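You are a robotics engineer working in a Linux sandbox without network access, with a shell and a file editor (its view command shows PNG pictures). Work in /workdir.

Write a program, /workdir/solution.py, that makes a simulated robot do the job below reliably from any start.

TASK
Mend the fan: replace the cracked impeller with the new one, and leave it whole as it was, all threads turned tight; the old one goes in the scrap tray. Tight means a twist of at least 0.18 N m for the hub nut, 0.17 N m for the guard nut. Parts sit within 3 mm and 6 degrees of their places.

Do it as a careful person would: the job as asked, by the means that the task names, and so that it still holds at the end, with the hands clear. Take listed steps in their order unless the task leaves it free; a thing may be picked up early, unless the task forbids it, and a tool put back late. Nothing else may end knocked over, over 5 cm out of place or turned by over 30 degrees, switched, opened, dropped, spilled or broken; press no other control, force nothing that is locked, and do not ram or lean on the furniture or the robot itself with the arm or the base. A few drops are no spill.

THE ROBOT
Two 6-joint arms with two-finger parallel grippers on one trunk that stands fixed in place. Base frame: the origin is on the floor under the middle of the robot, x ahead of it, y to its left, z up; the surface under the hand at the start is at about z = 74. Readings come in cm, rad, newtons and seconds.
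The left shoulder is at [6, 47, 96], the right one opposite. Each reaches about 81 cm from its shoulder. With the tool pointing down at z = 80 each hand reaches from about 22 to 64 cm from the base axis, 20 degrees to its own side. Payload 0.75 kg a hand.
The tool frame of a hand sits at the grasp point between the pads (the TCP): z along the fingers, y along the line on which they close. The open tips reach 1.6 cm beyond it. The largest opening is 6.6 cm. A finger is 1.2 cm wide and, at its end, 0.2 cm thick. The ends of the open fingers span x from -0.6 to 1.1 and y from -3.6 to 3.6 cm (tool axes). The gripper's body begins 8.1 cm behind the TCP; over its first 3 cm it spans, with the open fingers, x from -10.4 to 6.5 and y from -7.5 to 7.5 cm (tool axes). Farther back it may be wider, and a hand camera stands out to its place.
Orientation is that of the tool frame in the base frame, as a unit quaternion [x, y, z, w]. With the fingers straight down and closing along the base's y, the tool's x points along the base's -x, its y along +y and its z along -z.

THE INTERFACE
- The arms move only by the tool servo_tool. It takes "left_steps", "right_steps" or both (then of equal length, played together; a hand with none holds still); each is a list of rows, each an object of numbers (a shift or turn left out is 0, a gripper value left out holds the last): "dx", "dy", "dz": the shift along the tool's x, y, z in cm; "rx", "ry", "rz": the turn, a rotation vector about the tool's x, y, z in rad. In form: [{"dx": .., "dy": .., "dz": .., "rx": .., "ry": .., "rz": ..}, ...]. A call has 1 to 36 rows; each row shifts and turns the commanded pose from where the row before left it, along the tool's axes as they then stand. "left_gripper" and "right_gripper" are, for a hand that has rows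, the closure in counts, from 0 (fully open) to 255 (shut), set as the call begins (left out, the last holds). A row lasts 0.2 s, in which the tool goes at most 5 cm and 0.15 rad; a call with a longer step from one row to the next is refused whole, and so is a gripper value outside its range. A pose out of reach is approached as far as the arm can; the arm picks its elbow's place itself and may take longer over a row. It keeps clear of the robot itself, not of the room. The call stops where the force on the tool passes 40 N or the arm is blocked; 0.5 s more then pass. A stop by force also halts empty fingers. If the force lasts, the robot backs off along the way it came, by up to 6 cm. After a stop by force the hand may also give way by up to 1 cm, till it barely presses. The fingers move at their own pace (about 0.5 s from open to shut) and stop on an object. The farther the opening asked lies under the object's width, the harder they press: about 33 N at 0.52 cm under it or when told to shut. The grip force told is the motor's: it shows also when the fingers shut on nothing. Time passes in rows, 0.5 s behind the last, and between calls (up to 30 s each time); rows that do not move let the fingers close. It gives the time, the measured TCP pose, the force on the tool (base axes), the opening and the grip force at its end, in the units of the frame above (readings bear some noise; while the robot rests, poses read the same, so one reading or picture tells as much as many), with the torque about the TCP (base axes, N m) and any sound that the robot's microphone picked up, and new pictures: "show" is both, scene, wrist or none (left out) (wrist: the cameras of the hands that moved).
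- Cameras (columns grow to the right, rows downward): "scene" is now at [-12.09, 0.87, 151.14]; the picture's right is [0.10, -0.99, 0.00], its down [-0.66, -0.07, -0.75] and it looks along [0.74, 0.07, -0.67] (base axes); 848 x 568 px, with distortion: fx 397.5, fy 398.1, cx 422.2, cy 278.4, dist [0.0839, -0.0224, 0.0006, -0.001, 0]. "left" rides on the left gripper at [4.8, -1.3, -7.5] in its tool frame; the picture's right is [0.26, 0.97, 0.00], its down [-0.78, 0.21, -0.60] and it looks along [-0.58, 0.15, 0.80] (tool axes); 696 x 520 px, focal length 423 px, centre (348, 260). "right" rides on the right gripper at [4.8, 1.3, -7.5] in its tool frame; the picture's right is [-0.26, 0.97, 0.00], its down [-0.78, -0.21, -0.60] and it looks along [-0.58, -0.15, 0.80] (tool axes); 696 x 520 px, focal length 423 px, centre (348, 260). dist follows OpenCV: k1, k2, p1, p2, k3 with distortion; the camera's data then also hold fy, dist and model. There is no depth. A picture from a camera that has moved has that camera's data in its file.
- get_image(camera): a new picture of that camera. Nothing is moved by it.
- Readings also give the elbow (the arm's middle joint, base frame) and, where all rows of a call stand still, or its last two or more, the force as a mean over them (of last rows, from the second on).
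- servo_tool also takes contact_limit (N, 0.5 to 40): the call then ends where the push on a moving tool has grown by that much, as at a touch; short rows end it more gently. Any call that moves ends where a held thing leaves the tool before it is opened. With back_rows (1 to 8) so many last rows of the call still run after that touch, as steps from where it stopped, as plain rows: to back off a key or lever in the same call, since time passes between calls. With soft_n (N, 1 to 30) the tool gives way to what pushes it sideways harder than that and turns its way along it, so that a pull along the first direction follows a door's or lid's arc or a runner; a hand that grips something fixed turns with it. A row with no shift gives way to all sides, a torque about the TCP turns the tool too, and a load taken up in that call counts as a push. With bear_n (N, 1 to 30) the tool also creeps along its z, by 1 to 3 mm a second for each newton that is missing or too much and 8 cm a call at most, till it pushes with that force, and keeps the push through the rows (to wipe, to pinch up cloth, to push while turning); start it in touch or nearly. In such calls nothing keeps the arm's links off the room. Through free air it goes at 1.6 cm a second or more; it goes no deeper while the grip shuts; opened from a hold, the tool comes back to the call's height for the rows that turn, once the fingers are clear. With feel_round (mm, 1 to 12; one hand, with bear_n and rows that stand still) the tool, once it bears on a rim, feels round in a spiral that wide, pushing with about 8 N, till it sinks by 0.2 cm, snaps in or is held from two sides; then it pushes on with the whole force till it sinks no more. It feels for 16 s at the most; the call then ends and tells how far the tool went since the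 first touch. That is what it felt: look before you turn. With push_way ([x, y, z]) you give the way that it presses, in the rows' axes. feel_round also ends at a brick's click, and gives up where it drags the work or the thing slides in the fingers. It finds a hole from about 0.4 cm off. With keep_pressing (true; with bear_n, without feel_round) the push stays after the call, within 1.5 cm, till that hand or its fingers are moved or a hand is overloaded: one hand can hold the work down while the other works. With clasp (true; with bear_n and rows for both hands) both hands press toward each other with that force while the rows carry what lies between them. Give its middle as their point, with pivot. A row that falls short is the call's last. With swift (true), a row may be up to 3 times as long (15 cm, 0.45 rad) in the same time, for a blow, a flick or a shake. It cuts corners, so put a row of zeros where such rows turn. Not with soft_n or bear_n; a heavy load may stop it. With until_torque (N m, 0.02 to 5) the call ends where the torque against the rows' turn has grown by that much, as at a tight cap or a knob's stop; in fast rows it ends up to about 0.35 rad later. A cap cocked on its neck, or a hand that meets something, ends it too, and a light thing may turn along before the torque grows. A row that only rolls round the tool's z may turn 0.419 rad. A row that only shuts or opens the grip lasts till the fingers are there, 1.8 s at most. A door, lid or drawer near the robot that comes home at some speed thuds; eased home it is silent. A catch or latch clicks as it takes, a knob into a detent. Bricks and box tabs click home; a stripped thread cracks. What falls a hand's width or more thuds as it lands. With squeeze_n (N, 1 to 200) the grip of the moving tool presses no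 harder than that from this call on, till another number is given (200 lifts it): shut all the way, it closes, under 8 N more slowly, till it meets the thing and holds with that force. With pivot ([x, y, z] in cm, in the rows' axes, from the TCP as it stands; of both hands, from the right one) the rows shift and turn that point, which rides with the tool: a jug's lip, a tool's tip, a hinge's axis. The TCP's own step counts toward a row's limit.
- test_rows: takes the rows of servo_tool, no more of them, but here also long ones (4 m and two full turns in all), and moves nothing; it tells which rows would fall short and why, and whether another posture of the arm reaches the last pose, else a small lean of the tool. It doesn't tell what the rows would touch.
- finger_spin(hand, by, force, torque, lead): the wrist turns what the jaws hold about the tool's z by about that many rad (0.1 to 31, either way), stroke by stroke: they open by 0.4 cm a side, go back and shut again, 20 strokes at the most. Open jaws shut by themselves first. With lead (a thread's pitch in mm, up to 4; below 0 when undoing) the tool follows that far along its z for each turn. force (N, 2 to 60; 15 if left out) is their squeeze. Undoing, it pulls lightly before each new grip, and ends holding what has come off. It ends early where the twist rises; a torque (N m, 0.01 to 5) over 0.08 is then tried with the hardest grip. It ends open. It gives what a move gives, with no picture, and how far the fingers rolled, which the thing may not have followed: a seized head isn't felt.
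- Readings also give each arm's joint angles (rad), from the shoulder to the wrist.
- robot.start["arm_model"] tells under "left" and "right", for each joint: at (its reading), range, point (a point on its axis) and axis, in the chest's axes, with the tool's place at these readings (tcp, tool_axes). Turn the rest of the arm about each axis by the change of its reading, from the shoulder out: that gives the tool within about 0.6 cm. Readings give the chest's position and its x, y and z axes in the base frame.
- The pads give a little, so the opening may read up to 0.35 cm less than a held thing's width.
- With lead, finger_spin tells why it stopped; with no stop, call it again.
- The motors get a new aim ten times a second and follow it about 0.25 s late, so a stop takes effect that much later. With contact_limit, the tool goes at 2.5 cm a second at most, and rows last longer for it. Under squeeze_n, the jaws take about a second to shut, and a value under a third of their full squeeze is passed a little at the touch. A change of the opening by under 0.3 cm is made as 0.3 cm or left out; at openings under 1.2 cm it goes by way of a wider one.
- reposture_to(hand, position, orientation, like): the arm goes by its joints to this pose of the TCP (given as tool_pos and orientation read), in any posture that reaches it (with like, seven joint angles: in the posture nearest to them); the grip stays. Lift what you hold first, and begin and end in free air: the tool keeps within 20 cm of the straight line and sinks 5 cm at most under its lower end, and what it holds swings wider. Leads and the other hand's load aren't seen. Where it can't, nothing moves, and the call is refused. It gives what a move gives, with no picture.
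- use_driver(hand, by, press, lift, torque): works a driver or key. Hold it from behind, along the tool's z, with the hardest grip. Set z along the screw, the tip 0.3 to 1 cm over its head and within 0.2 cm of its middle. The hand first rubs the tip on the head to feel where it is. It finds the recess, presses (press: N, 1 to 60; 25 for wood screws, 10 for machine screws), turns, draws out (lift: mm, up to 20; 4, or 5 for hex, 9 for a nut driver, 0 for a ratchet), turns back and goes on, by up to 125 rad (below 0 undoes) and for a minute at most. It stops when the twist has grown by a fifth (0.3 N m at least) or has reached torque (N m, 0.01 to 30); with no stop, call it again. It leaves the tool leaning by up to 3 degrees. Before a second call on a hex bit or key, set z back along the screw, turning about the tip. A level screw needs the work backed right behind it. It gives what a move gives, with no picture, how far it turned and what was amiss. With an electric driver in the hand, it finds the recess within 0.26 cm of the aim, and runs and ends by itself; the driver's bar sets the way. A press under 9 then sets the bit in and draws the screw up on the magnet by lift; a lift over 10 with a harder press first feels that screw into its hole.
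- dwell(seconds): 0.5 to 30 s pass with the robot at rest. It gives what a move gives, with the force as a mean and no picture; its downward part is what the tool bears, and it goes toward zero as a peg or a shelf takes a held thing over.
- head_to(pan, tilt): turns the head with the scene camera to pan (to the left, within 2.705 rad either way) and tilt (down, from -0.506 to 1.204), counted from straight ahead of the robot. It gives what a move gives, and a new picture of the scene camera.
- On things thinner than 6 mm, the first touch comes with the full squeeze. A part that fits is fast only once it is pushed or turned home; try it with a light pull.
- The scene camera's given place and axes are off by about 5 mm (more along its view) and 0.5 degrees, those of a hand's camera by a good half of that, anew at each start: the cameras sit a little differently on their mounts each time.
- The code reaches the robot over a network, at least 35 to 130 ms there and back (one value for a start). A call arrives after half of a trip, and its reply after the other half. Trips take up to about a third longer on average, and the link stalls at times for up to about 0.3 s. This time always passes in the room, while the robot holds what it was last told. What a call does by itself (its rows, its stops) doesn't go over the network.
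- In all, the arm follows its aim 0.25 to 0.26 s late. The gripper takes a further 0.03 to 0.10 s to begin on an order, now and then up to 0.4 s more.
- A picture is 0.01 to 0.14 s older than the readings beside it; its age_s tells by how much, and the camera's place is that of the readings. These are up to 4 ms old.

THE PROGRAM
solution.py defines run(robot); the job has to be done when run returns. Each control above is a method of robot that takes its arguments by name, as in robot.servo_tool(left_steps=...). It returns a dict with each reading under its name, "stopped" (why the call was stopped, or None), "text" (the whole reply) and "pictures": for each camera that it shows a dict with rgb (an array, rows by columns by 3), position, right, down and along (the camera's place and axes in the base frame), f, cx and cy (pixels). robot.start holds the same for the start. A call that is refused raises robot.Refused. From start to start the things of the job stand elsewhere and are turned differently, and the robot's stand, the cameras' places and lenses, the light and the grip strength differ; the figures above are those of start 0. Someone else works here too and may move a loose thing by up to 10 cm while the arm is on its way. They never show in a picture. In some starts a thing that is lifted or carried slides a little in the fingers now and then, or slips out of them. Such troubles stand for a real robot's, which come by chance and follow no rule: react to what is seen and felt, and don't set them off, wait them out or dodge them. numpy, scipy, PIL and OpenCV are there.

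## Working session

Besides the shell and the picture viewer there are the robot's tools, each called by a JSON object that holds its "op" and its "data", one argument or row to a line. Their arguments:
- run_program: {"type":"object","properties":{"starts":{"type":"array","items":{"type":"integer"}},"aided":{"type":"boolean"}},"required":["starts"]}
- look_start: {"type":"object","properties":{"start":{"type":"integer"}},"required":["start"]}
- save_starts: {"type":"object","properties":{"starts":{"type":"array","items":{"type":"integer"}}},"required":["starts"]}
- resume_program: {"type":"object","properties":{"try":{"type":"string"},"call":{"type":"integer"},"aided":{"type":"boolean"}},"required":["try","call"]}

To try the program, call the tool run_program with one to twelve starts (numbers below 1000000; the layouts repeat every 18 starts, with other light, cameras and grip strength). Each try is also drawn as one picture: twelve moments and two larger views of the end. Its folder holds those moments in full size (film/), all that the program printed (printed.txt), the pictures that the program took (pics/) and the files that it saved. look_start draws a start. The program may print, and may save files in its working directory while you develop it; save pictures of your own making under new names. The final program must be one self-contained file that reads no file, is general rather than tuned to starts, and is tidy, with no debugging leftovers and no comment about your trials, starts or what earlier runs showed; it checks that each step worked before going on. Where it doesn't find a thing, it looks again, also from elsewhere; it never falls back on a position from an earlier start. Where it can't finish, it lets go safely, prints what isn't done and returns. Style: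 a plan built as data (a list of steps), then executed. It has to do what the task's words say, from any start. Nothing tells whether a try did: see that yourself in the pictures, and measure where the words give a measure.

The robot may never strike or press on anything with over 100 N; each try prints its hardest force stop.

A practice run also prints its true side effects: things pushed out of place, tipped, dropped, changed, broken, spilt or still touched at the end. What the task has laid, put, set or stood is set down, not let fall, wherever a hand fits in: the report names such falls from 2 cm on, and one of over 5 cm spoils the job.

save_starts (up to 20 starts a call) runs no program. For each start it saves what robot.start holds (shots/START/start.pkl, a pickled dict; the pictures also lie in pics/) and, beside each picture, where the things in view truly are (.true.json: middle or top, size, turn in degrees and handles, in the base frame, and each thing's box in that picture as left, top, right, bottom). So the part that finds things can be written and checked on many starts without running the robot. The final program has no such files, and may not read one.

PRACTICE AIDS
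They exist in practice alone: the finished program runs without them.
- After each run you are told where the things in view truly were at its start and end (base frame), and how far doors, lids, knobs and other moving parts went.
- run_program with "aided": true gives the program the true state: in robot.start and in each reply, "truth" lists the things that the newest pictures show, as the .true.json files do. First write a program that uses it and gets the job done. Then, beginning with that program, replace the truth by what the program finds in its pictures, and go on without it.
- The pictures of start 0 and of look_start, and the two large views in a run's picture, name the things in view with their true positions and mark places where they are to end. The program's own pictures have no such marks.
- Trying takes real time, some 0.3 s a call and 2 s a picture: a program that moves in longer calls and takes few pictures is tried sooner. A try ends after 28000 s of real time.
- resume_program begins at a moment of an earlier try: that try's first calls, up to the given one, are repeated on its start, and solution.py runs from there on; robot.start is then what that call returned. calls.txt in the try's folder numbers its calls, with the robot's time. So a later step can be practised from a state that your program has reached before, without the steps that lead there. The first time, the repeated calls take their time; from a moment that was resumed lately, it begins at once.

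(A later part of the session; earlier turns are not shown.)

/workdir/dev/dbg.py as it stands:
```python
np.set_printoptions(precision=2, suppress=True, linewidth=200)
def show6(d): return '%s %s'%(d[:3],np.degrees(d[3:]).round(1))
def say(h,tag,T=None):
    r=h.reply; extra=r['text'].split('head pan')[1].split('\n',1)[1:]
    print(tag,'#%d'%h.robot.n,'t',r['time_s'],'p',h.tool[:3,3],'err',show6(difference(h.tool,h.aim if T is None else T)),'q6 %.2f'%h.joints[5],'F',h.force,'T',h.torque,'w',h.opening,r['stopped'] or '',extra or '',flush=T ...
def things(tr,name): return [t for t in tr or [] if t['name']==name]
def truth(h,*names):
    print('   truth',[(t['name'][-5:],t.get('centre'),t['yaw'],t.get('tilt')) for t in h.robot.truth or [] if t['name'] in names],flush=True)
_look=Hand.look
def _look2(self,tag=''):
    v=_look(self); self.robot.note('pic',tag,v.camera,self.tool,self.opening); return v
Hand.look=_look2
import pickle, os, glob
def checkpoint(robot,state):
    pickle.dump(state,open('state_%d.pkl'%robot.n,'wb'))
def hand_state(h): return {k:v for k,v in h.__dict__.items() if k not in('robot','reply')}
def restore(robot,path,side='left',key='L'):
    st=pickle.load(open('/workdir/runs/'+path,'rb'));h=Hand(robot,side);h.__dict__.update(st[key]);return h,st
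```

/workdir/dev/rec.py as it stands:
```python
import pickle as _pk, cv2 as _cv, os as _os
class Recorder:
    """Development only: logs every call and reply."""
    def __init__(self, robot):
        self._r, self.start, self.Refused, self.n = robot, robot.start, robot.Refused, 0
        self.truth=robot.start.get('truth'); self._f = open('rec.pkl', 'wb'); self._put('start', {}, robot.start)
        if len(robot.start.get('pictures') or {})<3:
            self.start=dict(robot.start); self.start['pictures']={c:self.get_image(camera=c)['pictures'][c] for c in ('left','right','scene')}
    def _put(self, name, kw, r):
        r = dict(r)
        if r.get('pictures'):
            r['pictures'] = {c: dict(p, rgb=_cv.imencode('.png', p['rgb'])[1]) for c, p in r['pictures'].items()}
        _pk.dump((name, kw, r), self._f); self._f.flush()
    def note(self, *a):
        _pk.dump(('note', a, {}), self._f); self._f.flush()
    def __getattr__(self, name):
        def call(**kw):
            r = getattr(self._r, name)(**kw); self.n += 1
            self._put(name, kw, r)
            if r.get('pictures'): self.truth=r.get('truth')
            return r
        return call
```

```bash
cd /workdir && ls && ls runs dev src && cat mk.sh
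```

```text
dev
mk.sh
pics
runs
shots
solution.py
src
start0
v
dev:
a1.py
a2.py
dbg.py
e1.py
e10.py
e11.py
e12.py
e13.py
e14.py
e15.py
e16.py
e17.py
e18.py
e19.py
e2.py
e20.py
e3.py
e4.py
e5.py
e6.py
e7.py
e8.py
e9.py
f1.py
f2.py
f3.py
kin0.py
lab.py
ld.py
lib0.py
m1.py
m2.py
m3.py
m4.py
mont.py
mot1.py
poses.pkl
rec.py
sh.py
t1.py
t2.py
top.py
vis0.py

runs:
002_start3
003_start3
004_start3
004_start6
005_start3
006_start1
007_start1
008_start1
008_start12
008_start8
008_start9
009_start1
010_start1
011_start1
012_start1
013_start1
014_start1
014_start10
014_start13
014_start8
015_start10
015_start13
015_start8
016_start10
016_start13
016_start8
017_start10
017_start13
017_start8
018_start1
018_start10
018_start3
019_start1
019_start10
019_start3
020_start1
020_start10
020_start19
020_start21
020_start28
020_start3
021_start10
022_start10
023_start10
024_start1
024_start10
024_start3
025_start1
025_start10
025_start21

src:
p1_geometry.py
p2_vision.py
p3_shapes.py
p4_hand.py
#!/bin/bash
# mk.sh dev/eN.py : experiment build
cd /workdir; cat dev/rec.py src/p[1-4]*.py dev/dbg.py "$@" > solution.py; python3 -c "import solution"
```

```bash
cd /workdir && cat src/p1_geometry.py src/p2_vision.py
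```

```text
from collections import namedtuple

import cv2
import numpy as np
from scipy import ndimage
from scipy.spatial.transform import Rotation

TABLE = 74.0
UP = np.array([0.0, 0.0, 1.0])


# ---------------------------------------------------------------- geometry

def pose(p=(0, 0, 0), turn=(0, 0, 0)):
    """A 4 x 4 pose from a place and a rotation vector or matrix."""
    T = np.eye(4)
    turn = np.asarray(turn, float)
    T[:3, :3] = (Rotation.from_matrix(turn) if turn.ndim == 2 else Rotation.from_rotvec(turn)).as_matrix()
    T[:3, 3] = p
    return T


def spin(angle):
    return pose(turn=(0, 0, angle))


def lifted(T, dz):
    return pose((0, 0, dz)) @ T


def apply(T, points):
    return np.asarray(points, float) @ T[:3, :3].T + T[:3, 3]


def rotvec(R):
    return Rotation.from_matrix(R[:3, :3]).as_rotvec()


def difference(A, B):
    """Shift and turn, in the base's axes, that lead from pose B to pose A."""
    return np.r_[A[:3, 3] - B[:3, 3], rotvec(A[:3, :3] @ B[:3, :3].T)]


def nudged(T, step):
    return pose(T[:3, 3] + step[:3], pose(turn=step[3:])[:3, :3] @ T[:3, :3])


def heading(T):
    return np.arctan2(T[1, 0], T[0, 0])


def wrap(angle, period=2 * np.pi):
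    return (angle + period / 2) % period - period / 2


def length(v):
    return float(np.linalg.norm(v))


inverse = np.linalg.inv
DOWNWARD = pose(turn=(np.pi, 0, 0))      # a tool that points down, its x along the x of the thing


# ---------------------------------------------------------------- fitting outlines to pictures

# Points along an outline: place, tangent, outward direction, the radius of a wire (0 for an edge),
# what tells the inside from the outside, and a weight.
Outline = namedtuple("Outline", "points tangents outward radius kind weight")
ANY, BLUE, RED, WHITE, DARK = range(5)


def outline(points, tangents, outward=None, radius=0.0, kind=ANY, weight=1.0):
    ones = np.ones(len(points))
    outward = np.zeros(3) if outward is None else outward
    return Outline(points, tangents * ones[:, None], outward * ones[:, None], radius * ones,
                   (kind * ones).astype(int), weight * ones)


def joined(parts):
    return Outline(*(np.concatenate(field) for field in zip(*parts)))


def only(edges, keep):
    return Outline(*(field[keep] for field in edges))


def placed(T, edges):
    R = T[:3, :3]
    return edges._replace(points=apply(T, edges.points), tangents=edges.tangents @ R.T, outward=edges.outward @ R.T)


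def circle(r, z, count=40, **how):
    a = (np.arange(count) + 0.5) * 2 * np.pi / count
    out = np.c_[np.cos(a), np.sin(a), 0 * a]
    return outline(r * out + z * UP, np.cross(UP, out), out, **how)


def line(a, b, count, **how):
    a, b = np.array(a, float), np.array(b, float)
    return outline(a + (b - a) * ((np.arange(count) + 0.5) / count)[:, None], (b - a) / length(b - a), **how)


def drum(eye, r, bottom, top, count=40, **how):
    """The silhouette of an upright cylinder's two rims, seen from above."""
    rim = circle(r, top, count, **how)
    rim.points[rim.outward @ eye > r, 2] = bottom
    return rim


def behind(eye, points, r, bottom, top, centre=(0, 0)):
    """Which points an upright cylinder hides from the eye."""
    hidden = np.zeros(len(points), bool)
    for z in np.linspace(bottom, top, 7):
        along = (z - points[:, 2]) / (eye[2] - points[:, 2])
        crossing = points + (eye - points) * along[:, None]
        hidden |= (along > 1e-3) & (np.linalg.norm(crossing[:, :2] - centre, axis=1) < r)
    return hidden


class View:
    """A pinhole picture with its camera's pose, and a mask of what is not to be looked at."""

    def __init__(self, picture, camera):
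        self.camera, self.f, self.rgb = camera, picture["f"], picture["rgb"]
        self.centre = np.array([picture["cx"], picture["cy"]]) - 0.5
        tone = cv2.GaussianBlur(np.sqrt(self.rgb.astype(np.float32) + 4), (0, 0), 0.8)
        r, g, b = cv2.split(tone)
        total = r + g + b
        self.tone = tone
        self.insides = cv2.merge([30 * (b - r) / total, 45 * (r - g) / total, 0.5 * b + 15 * (b - r) / total, -total / 3])
        self.masked = np.zeros(tone.shape[:2], np.uint8)
        self.masked[:4] = self.masked[-4:] = self.masked[:, :4] = self.masked[:, -4:] = 1

    def local(self, points):
        return (points - self.camera[:3, 3]) @ self.camera[:3, :3]

    def project(self, points):
        d = self.local(points)
        return self.centre + self.f * d[..., :2] / np.maximum(d[..., 2:], 0.5)

    def on_plane(self, pixels, z):
        rays = np.c_[(np.atleast_2d(pixels) - self.centre) / self.f, np.ones(len(np.atleast_2d(pixels)))] @ self.camera[:3, :3].T
        return self.camera[:3, 3] + rays * ((z - self.camera[2, 3]) / rays[:, 2:])

    def mask(self, pixels, margin=6):
        hull = cv2.convexHull(np.round(pixels).astype(np.int32))
        cv2.fillConvexPoly(self.masked, hull, 1)
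        cv2.polylines(self.masked, [hull], True, 1, 2 * margin)

    def sees(self, points):
        x, y = np.clip(np.round(self.project(points)).astype(int), 0, np.array(self.masked.shape[::-1]) - 1).T
        return (self.masked[y, x] == 0) & (self.local(points)[:, 2] > 2)

    def trace(self, shape, T, clip=True):
        """The outline of a shape at pose T, with its pixels, their outward normals and the wires' half widths."""
        edges = placed(T, shape(apply(inverse(T), self.camera[:3, 3])))
        edges = only(edges, self.sees(edges.points) if clip else self.local(edges.points)[:, 2] > 2)
        pixels = self.project(edges.points)
        along = self.project(edges.points + 0.01 * edges.tangents) - pixels
        normals = along[:, ::-1] * [1, -1] / (np.linalg.norm(along, axis=1)[:, None] + 1e-9)
        normals[((self.project(edges.points + 0.01 * edges.outward) - pixels) * normals).sum(1) < 0] *= -1
        return edges, pixels, normals, edges.radius * self.f / self.local(edges.points)[:, 2]

    def profiles(self, shape, T, reach):
        """How much the picture looks like the outline at each offset across it, from 0 to 1."""
        edges, pixels, normals, half = self.trace(shape, T)
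        if not len(pixels):
            return edges, normals, np.zeros(3), np.zeros((0, 3))
        pad = 2 * int(half.max()) + 4
        steps = np.arange(-2 * reach - pad, 2 * reach + pad + 1) / 2
        beside = (normals[:, ::-1] * [1, -1])[:, None, None] * np.array([-1.5, 0, 1.5])[:, None]
        grid = (pixels[:, None, None] + normals[:, None, None] * steps[:, None, None] + beside).astype(np.float32)
        grid = grid.reshape(len(pixels), -1, 2)

        def slope(image):
            values = cv2.remap(image, grid, None, cv2.INTER_LINEAR, borderMode=cv2.BORDER_REPLICATE)
            return np.gradient(values.reshape(len(pixels), len(steps), 3, -1).mean(2), axis=1)

        rows = np.arange(len(pixels))
        signed = -slope(self.insides)[rows, :, np.maximum(edges.kind - 1, 0)]
        strength = np.where(edges.kind[:, None] == ANY, np.linalg.norm(slope(self.tone), axis=2), np.maximum(signed, 0))
        index = np.arange(pad, len(steps) - pad)
        sides = [ndimage.map_coordinates(strength, np.broadcast_arrays(rows[:, None], index + side * 2 * half[:, None]), order=1)
                 for side in (-1, 1)]
        strength = np.sqrt(sides[0] * sides[1])
        return edges, normals, steps[index], strength / (strength + 0.2)

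    def match(self, shape, T, reach):
        """For each point of the outline: the offset to the picture's edge, its weight, and its slope by the pose."""
        edges, normals, steps, strength = self.profiles(shape, T, reach + 1)
        rows = np.arange(len(normals))
        best = (strength * np.exp(-0.25 * (steps / reach) ** 2))[:, 1:-1].argmax(1) + 1
        before, peak, after = (strength[rows, best + k] for k in (-1, 0, 1))
        offset = steps[best] + 0.25 * np.clip((before - after) / np.minimum(before - 2 * peak + after, -1e-9), -2, 2)
        d = self.local(edges.points)
        pull = np.c_[normals, -(normals * d[:, :2]).sum(1) / d[:, 2]] * (self.f / d[:, 2:]) @ self.camera[:3, :3].T
        return offset, np.clip(2.5 * peak - 0.4, 0, 1), edges.weight, np.c_[pull, np.cross(edges.points - T[:3, 3], pull)]


Fit = namedtuple("Fit", "pose support count")


def refine(sights, T, spread, reaches=(8, 6, 4, 3, 2, 2), prior=None):
    """Pulls a pose onto the edges of (view, shape) pairs; spread is the doubt in its six parts (cm and rad, base axes)."""
    prior = T if prior is None else prior
    doubt = 1 / np.square(spread)
    for reach in reaches:
        offset, clear, weight, slope = (np.concatenate(x) for x in zip(*(v.match(s, T, reach) for v, s in sights)))
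        step, known = np.zeros(6), difference(T, prior)
        for scale in (0.6 * reach, 0.4 * reach, 0.25 * reach, 0.25 * reach):
            w = clear * weight / (1 + ((offset - slope @ step) / scale) ** 2) / max(1, reach / 3)
            step = np.linalg.solve(slope.T @ (slope * w[:, None]) + np.diag(doubt), slope.T @ (w * offset) - doubt * known)
        T = nudged(T, step)
    agree = clear * (np.abs(offset - slope @ step) < 1.2)
    return Fit(T, float((agree * weight).sum() / (weight.sum() + 1e-9)), len(offset))


def search(view, shape, guesses, reach, keep=3):
    """The best few of some guessed poses, each slid across the picture by up to reach pixels."""
    blur = 1.5
    slopes = [np.concatenate([cv2.Sobel(cv2.GaussianBlur(image, (0, 0), blur), -1, *order) / 8
                              for image in (view.tone.mean(2, keepdims=True).repeat(2, 2), view.insides)], axis=2)[..., 1:]
              for order in ((1, 0), (0, 1))]
    shifts = np.stack(np.meshgrid(*[np.arange(-reach, reach + 1, 3)] * 2), -1)
    limit = np.array(view.masked.shape[::-1]) - 1
    found = []
    for T in guesses:
        edges, pixels, normals, half = view.trace(shape, T, clip=False)
        near = np.all((pixels > -reach) & (pixels < limit + reach), axis=1)
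        sign = np.where(np.arange(len(half)) % 2, 1, -1)
        pixels = pixels + normals * (sign * np.where(half > 0, np.maximum(half, blur), 0))[:, None]
        edges, pixels, normals = only(edges, near), pixels[near], normals[near]
        x, y = np.moveaxis(np.clip(np.round(pixels).astype(int) + shifts[:, :, None], 0, limit), -1, 0)
        slope = slopes[0][y, x, edges.kind] * normals[:, 0] + slopes[1][y, x, edges.kind] * normals[:, 1]
        strength = np.where(edges.kind == ANY, np.abs(slope), np.maximum(-slope, 0))
        score = ((strength / (strength + 0.15) - 0.2) * (view.masked[y, x] == 0)) @ edges.weight
        peaks = np.argwhere(score == ndimage.maximum_filter(score, 5))
        for i, j in sorted(peaks, key=lambda ij: -score[tuple(ij)])[:keep]:
            middle = edges.points.mean(0) if len(pixels) else T[:3, 3]
            there = view.on_plane(view.project(middle) + shifts[i, j], middle[2])[0]
            found.append((score[i, j], pose(there - middle) @ T))
    return [T for _, T in sorted(found, key=lambda f: -f[0])[:keep]]


def locate(view, shape, guess, spread, reach=30, turns=(0,), lifts=(0,)):
    """Finds a shape near a guessed pose: a coarse search, then the refinement that the edges bear out best."""
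    guesses = [lifted(guess, dz) @ spin(a) for a in turns for dz in lifts]
    fits = [refine([(view, shape)], T, spread) for T in [guess] + search(view, shape, guesses, reach)]
    return max(fits, key=lambda fit: (fit.support - 0.2) * fit.count)


# ---------------------------------------------------------------- the hand's fingers and camera

FINGER_TIP = 1.755


def finger_edges(opening):
    """For each finger: the two corners of its tip, and the directions in which its edges run back."""
    for side in (-1, 1):
        y = side * (opening / 2 - 0.01)
        yield (np.array([0.727, y, FINGER_TIP]), np.array([-0.251, y, FINGER_TIP]), np.array([0, side * 0.213, 0]),
               np.array([0.207, side * 0.419, -1]), np.array([-0.343, side * 0.092, -1]))


def fingers(opening):
    parts = []
    for front, back, thickness, outer, rear in finger_edges(opening):
        parts += [line(front, back, 16), line(back + 0.1 * rear, back + 2 * rear, 25),
                  line(front + thickness + 0.1 * outer, front + thickness + 2 * outer, 25)]
    return lambda eye: joined(parts)


def mask_fingers(view, tool, opening):
    for front, back, thickness, outer, rear in finger_edges(opening):
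        tips = view.project(apply(tool, [front + thickness, back, front]))
        farther = view.project(apply(tool, [front + thickness + outer, back + rear]))
        view.mask(np.r_[tips, tips[:2] + 40 * (farther - tips[:2])])
```

```bash
cd /workdir && cat src/p3_shapes.py src/p4_hand.py dev/dbg.py dev/rec.py
```

```text
# ---------------------------------------------------------------- the parts, each upright on its own foot (cm)

class D:
    post_r = 9.9
    plate, plate_top = 11.0, 0.7
    nut_r, nut_head, nut_top, nut_seat = 1.22, 1.05, 2.15, 10.6
    ring_r = [2.98, 4.08, 5.17, 6.275, 7.41, 8.42]
    ring_z = [12.94, 12.90, 12.845, 12.49, 11.90, 10.68]
    wire, spoke = 0.09, 0.14
    spoke_z = [12.94, 12.90, 12.845, 12.49, 11.90, 10.68]
    knob_r, knob_foot, knob_top = 1.966, 12.63, 14.38
    rim_in, rim_out, rim_top = 8.112, 8.427, 10.14
    lug_half, lug_end = 1.065, 10.8
    stud_r, stud_top = 0.23, 11.35
    hub_nut_r, hub_nut_head, hub_nut_top, hub_seat = 1.474, 1.08, 2.11, 9.91
    hub_r, hub_top, hub_foot = 2.065, 4.15, 5.8


def post(k, z=0.0):
    return spin(k * 2 * np.pi / 3) @ pose((D.post_r, 0, z))


def mounted(T, shape):
    back = inverse(T)
    return lambda eye: placed(T, shape(apply(back, eye)))


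def together(*shapes):
    return lambda eye: joined([shape(eye) for shape in shapes])


def guard_nut(eye):
    return drum(eye, D.nut_r, D.nut_head, D.nut_top, 36, kind=BLUE, weight=2.0)


def hub_nut(eye):
    return drum(eye, D.hub_nut_r, D.hub_nut_head, D.hub_nut_top, 40, kind=RED, weight=2.0)


def hub(eye):
    return circle(D.hub_r, D.hub_top, 40)


def frame(eye):
    parts = [circle(D.rim_out, D.rim_top, 90), circle(D.rim_in, D.rim_top, 90)]
    root, end = D.rim_out + 0.15 - D.post_r, D.lug_end - D.post_r
    corners = [(x, side * D.lug_half, D.rim_top) for x, side in ((root, -1), (end, -1), (end, 1), (root, 1))]
    lug = joined([line(a, b, 10) for a, b in zip(corners, corners[1:])] + [circle(D.stud_r, D.stud_top, 10)])
    return joined(parts + [placed(post(k), lug) for k in range(3)] + [plate(eye)])


def plate(eye):
    sides = []
    for k in range(4):
        side = placed(spin(k * np.pi / 2), line((D.plate, -D.plate, D.plate_top), (D.plate, D.plate, D.plate_top), 36,
                                                outward=np.array([1, 0, 0]), kind=BLUE))
        if side.outward[0] @ eye > D.plate:
            side.points[:, 2] = 0
        sides.append(side)
    edges = joined(sides)
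    return only(edges, ~behind(eye, edges.points, 8.8, 5, 11.5))


def guard(eye):
    """The guard, in the frame of the fan that it sits on."""
    parts = [circle(r, z, int(10 * r), radius=D.wire) for r, z in zip(D.ring_r, D.ring_z)]
    bends = np.c_[D.ring_r, np.zeros(6), D.spoke_z]
    spoke = joined([line(a + 0.25 * (b - a), a + 0.75 * (b - a), 3, radius=D.spoke) for a, b in zip(bends, bends[1:])])
    wires = joined(parts + [placed(spin(k * np.pi / 3), spoke) for k in range(6)])
    wires = only(wires, ~behind(eye, wires.points, D.knob_r + 0.2, D.knob_foot, D.knob_top))
    return joined([wires, drum(eye, D.knob_r, D.knob_foot, D.knob_top, 40)])


def closed_fan(nuts):
    return together(plate, guard, *(mounted(post(k, D.nut_seat), guard_nut) for k in nuts))


# ---------------------------------------------------------------- an arm with its hand

JOINTS = [0, 1, 3, 4, 5, 6]                                  # the third reading is a dummy
STICTION = np.array([6, -13, 10, 8, 8, 9]) * 1e-3            # rad that a joint trails by; signs keep the wiggle small
WIDEST = 6.6
ROLL_LIMIT = 2.88


class Trouble(Exception):
    """A step didn't work."""


def camera_pose(picture):
    return pose(picture["position"], np.stack([picture[axis] for axis in ("right", "down", "along")], 1))


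class Hand:
    def __init__(self, robot, side):
        self.robot, self.side = robot, side
        model = robot.start["arm_model"][side]
        chest = pose(robot.start["chest position"], np.array(robot.start["chest axes"]).T)
        self.zero = np.array(model["at"])[JOINTS]
        self.points = apply(chest, np.array(model["point"])[JOINTS])
        self.axes = np.array(model["axis"])[JOINTS] @ chest[:3, :3].T
        self.axes /= np.linalg.norm(self.axes, axis=1)[:, None]
        self.rest = chest @ pose(model["tcp"], np.array(model["tool_axes"]).T)
        self.roll_sense = np.sign(self.axes[5] @ self.rest[:3, 2])
        self.shoulder = self.points[0, :2]
        self.read(robot.start)
        self.aim, self.lag = self.tool, np.zeros(6)
        self.mount = inverse(self.tool) @ camera_pose(robot.start["pictures"][side])

    def read(self, reply):
        side = self.side
        self.reply = reply
        self.joints = np.array(reply[side + "_joint angles"])[JOINTS]
        self.tool = pose(reply[side + "_tool_pos"], Rotation.from_quat(reply[side + "_orientation"]).as_matrix())
        self.force, self.torque = np.array(reply[side + "_wrist_force"]), np.array(reply[side + "_torque"])
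        self.opening = reply[side + "_opening"]

    def forward(self, joints):
        """The tool's pose at these joint angles, and how it changes with each of them."""
        T, axes, points = np.eye(4), [], []
        for axis, point, angle in zip(self.axes, self.points, joints - self.zero):
            axes.append(T[:3, :3] @ axis)
            points.append(apply(T, point))
            T = T @ pose(point, axis * angle) @ pose(-point)
        T = T @ self.rest
        return T, np.r_[np.cross(axes, T[:3, 3] - points).T, np.transpose(axes)]

    def solve(self, T):
        """Joint angles for a pose of the tool."""
        joints = self.joints.copy()
        for _ in range(60):
            now, slope = self.forward(joints)
            step = np.linalg.lstsq(slope, difference(T, now), rcond=None)[0]
            joints += step * min(1, 0.4 / (np.abs(step).max() + 1e-12))
            if np.abs(step).max() < 1e-5:
                joints[5] = wrap(joints[5])
                return joints
        raise Trouble("a place is out of the %s arm's reach" % self.side)

    def roll_at(self, T):
        """The wrist's roll at a pose, counted about the tool's z."""
        return self.roll_sense * self.solve(T)[5]

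    def rolled(self, T, roll):
        """The same place and lean as T, with the wrist at this roll."""
        return T @ spin(roll - self.roll_at(T))

    def within_roll(self, T):
        """T, turned about the tool's z if it lies near the end of the wrist's range."""
        return self.rolled(T, np.clip(self.roll_at(T), -ROLL_LIMIT, ROLL_LIMIT))

    def play(self, poses, width=None, **how):
        """Runs the commanded pose through these poses; gives the reason if it was stopped."""
        for first in range(0, len(poses), 36):
            rows = []
            for T in poses[first:first + 36]:
                step = inverse(self.aim) @ T
                rows.append(dict(zip(("dx", "dy", "dz", "rx", "ry", "rz"), map(float, np.r_[step[:3, 3], rotvec(step)]))))
                self.aim = T
            order = {self.side + "_steps": rows}
            if width is not None:
                order[self.side + "_gripper"] = int(round(255 * (1 - width / WIDEST)))
            self.read(self.robot.servo_tool(**order, **how))
            if self.reply["stopped"] or "bear_n" in how or "soft_n" in how:
                self.aim = self.tool
            if self.reply["stopped"]:
                break
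        return self.reply["stopped"]

    def way(self, T, step=3.5):
        """Poses on the straight way from the commanded pose to T, the wrist rolling within its range."""
        first, last = self.roll_at(self.aim), self.roll_at(T)
        start = self.aim @ spin(-first)
        change = difference(T @ spin(-last), start)
        turn = length(change[3:]) + abs(last - first)
        count = int(np.ceil(max(length(change[:3]) / step, turn / 0.14, 1)))
        return [nudged(start, change * t) @ spin(first + (last - first) * t) for t in np.arange(1, count + 1) / count]

    def move(self, T, step=3.5, **how):
        return self.play(self.way(nudged(T, self.lag), step), **how)

    def shift(self, by, step=3.5, **how):
        return self.play(self.way(pose(by) @ self.aim, step), **how)

    def grip(self, width, **how):
        self.play([self.aim], width, **how)

    def roll(self, to, rise=0.0, rate=0.41, **how):
        angle = to - self.roll_at(self.aim)
        count = int(np.ceil(abs(angle) / rate + 1e-6))
        return self.play([self.aim @ pose((0, 0, -rise * t), (0, 0, angle * t)) for t in np.arange(1, count + 1) / count], **how)

    def settle(self, T, within=0.1, tries=4, step=3.5, **how):
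        """Brings the read pose to T: a dying wiggle frees the joints from their friction, and what is left is corrected."""
        slope = self.forward(self.solve(T))[1]
        for _ in range(tries):
            goal = nudged(T, self.lag)
            wiggle = [nudged(goal, slope @ STICTION * 1.5 * (1 - 0.08 * i) * (-1) ** i) for i in range(10)]
            if self.play(self.way(goal, step) + wiggle + [goal], **how):
                return False
            miss = difference(T, self.tool)
            self.lag = self.lag + miss
            if length(miss[:3]) < within and length(miss[3:]) < 0.012:
                return True
        return False

    def look(self):
        view = View(self.robot.get_image(camera=self.side)["pictures"][self.side], self.tool @ self.mount)
        mask_fingers(view, self.tool, self.opening)
        return view

    def calibrate(self):
        """Finds where the camera sits on the hand, from the fingers' outlines at two openings."""
        sights = []
        for width in (WIDEST, 2.4):
            self.grip(width)
            picture = self.robot.get_image(camera=self.side)["pictures"][self.side]
            sights.append((View(picture, np.eye(4)), mounted(inverse(self.mount), fingers(self.opening))))
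        spread = (0.3, 0.3, 0.3, 0.006, 0.006, 0.006)
        starts = search(*sights[0], [pose((0, 0, z)) for z in (-0.5, -0.25, 0, 0.25, 0.5)], 45, keep=5)
        fit = max((refine(sights, T, spread, prior=np.eye(4)) for T in starts), key=lambda fit: fit.support)
        self.mount = self.mount @ inverse(fit.pose)
        return fit


np.set_printoptions(precision=2, suppress=True, linewidth=200)
def show6(d): return '%s %s'%(d[:3],np.degrees(d[3:]).round(1))
def say(h,tag,T=None):
    r=h.reply; extra=r['text'].split('head pan')[1].split('\n',1)[1:]
    print(tag,'#%d'%h.robot.n,'t',r['time_s'],'p',h.tool[:3,3],'err',show6(difference(h.tool,h.aim if T is None else T)),'q6 %.2f'%h.joints[5],'F',h.force,'T',h.torque,'w',h.opening,r['stopped'] or '',extra or '',flush=True)
def things(tr,name): return [t for t in tr or [] if t['name']==name]
def truth(h,*names):
    print('   truth',[(t['name'][-5:],t.get('centre'),t['yaw'],t.get('tilt')) for t in h.robot.truth or [] if t['name'] in names],flush=True)
_look=Hand.look
def _look2(self,tag=''):
    v=_look(self); self.robot.note('pic',tag,v.camera,self.tool,self.opening); return v
Hand.look=_look2
import pickle, os, glob
def checkpoint(robot,state):
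    pickle.dump(state,open('state_%d.pkl'%robot.n,'wb'))
def hand_state(h): return {k:v for k,v in h.__dict__.items() if k not in('robot','reply')}
def restore(robot,path,side='left',key='L'):
    st=pickle.load(open('/workdir/runs/'+path,'rb'));h=Hand(robot,side);h.__dict__.update(st[key]);return h,st
import pickle as _pk, cv2 as _cv, os as _os
class Recorder:
    """Development only: logs every call and reply."""
    def __init__(self, robot):
        self._r, self.start, self.Refused, self.n = robot, robot.start, robot.Refused, 0
        self.truth=robot.start.get('truth'); self._f = open('rec.pkl', 'wb'); self._put('start', {}, robot.start)
        if len(robot.start.get('pictures') or {})<3:
            self.start=dict(robot.start); self.start['pictures']={c:self.get_image(camera=c)['pictures'][c] for c in ('left','right','scene')}
    def _put(self, name, kw, r):
        r = dict(r)
        if r.get('pictures'):
            r['pictures'] = {c: dict(p, rgb=_cv.imencode('.png', p['rgb'])[1]) for c, p in r['pictures'].items()}
        _pk.dump((name, kw, r), self._f); self._f.flush()
    def note(self, *a):
        _pk.dump(('note', a, {}), self._f); self._f.flush()
    def __getattr__(self, name):
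        def call(**kw):
            r = getattr(self._r, name)(**kw); self.n += 1
            self._put(name, kw, r)
            if r.get('pictures'): self.truth=r.get('truth')
            return r
        return call
```

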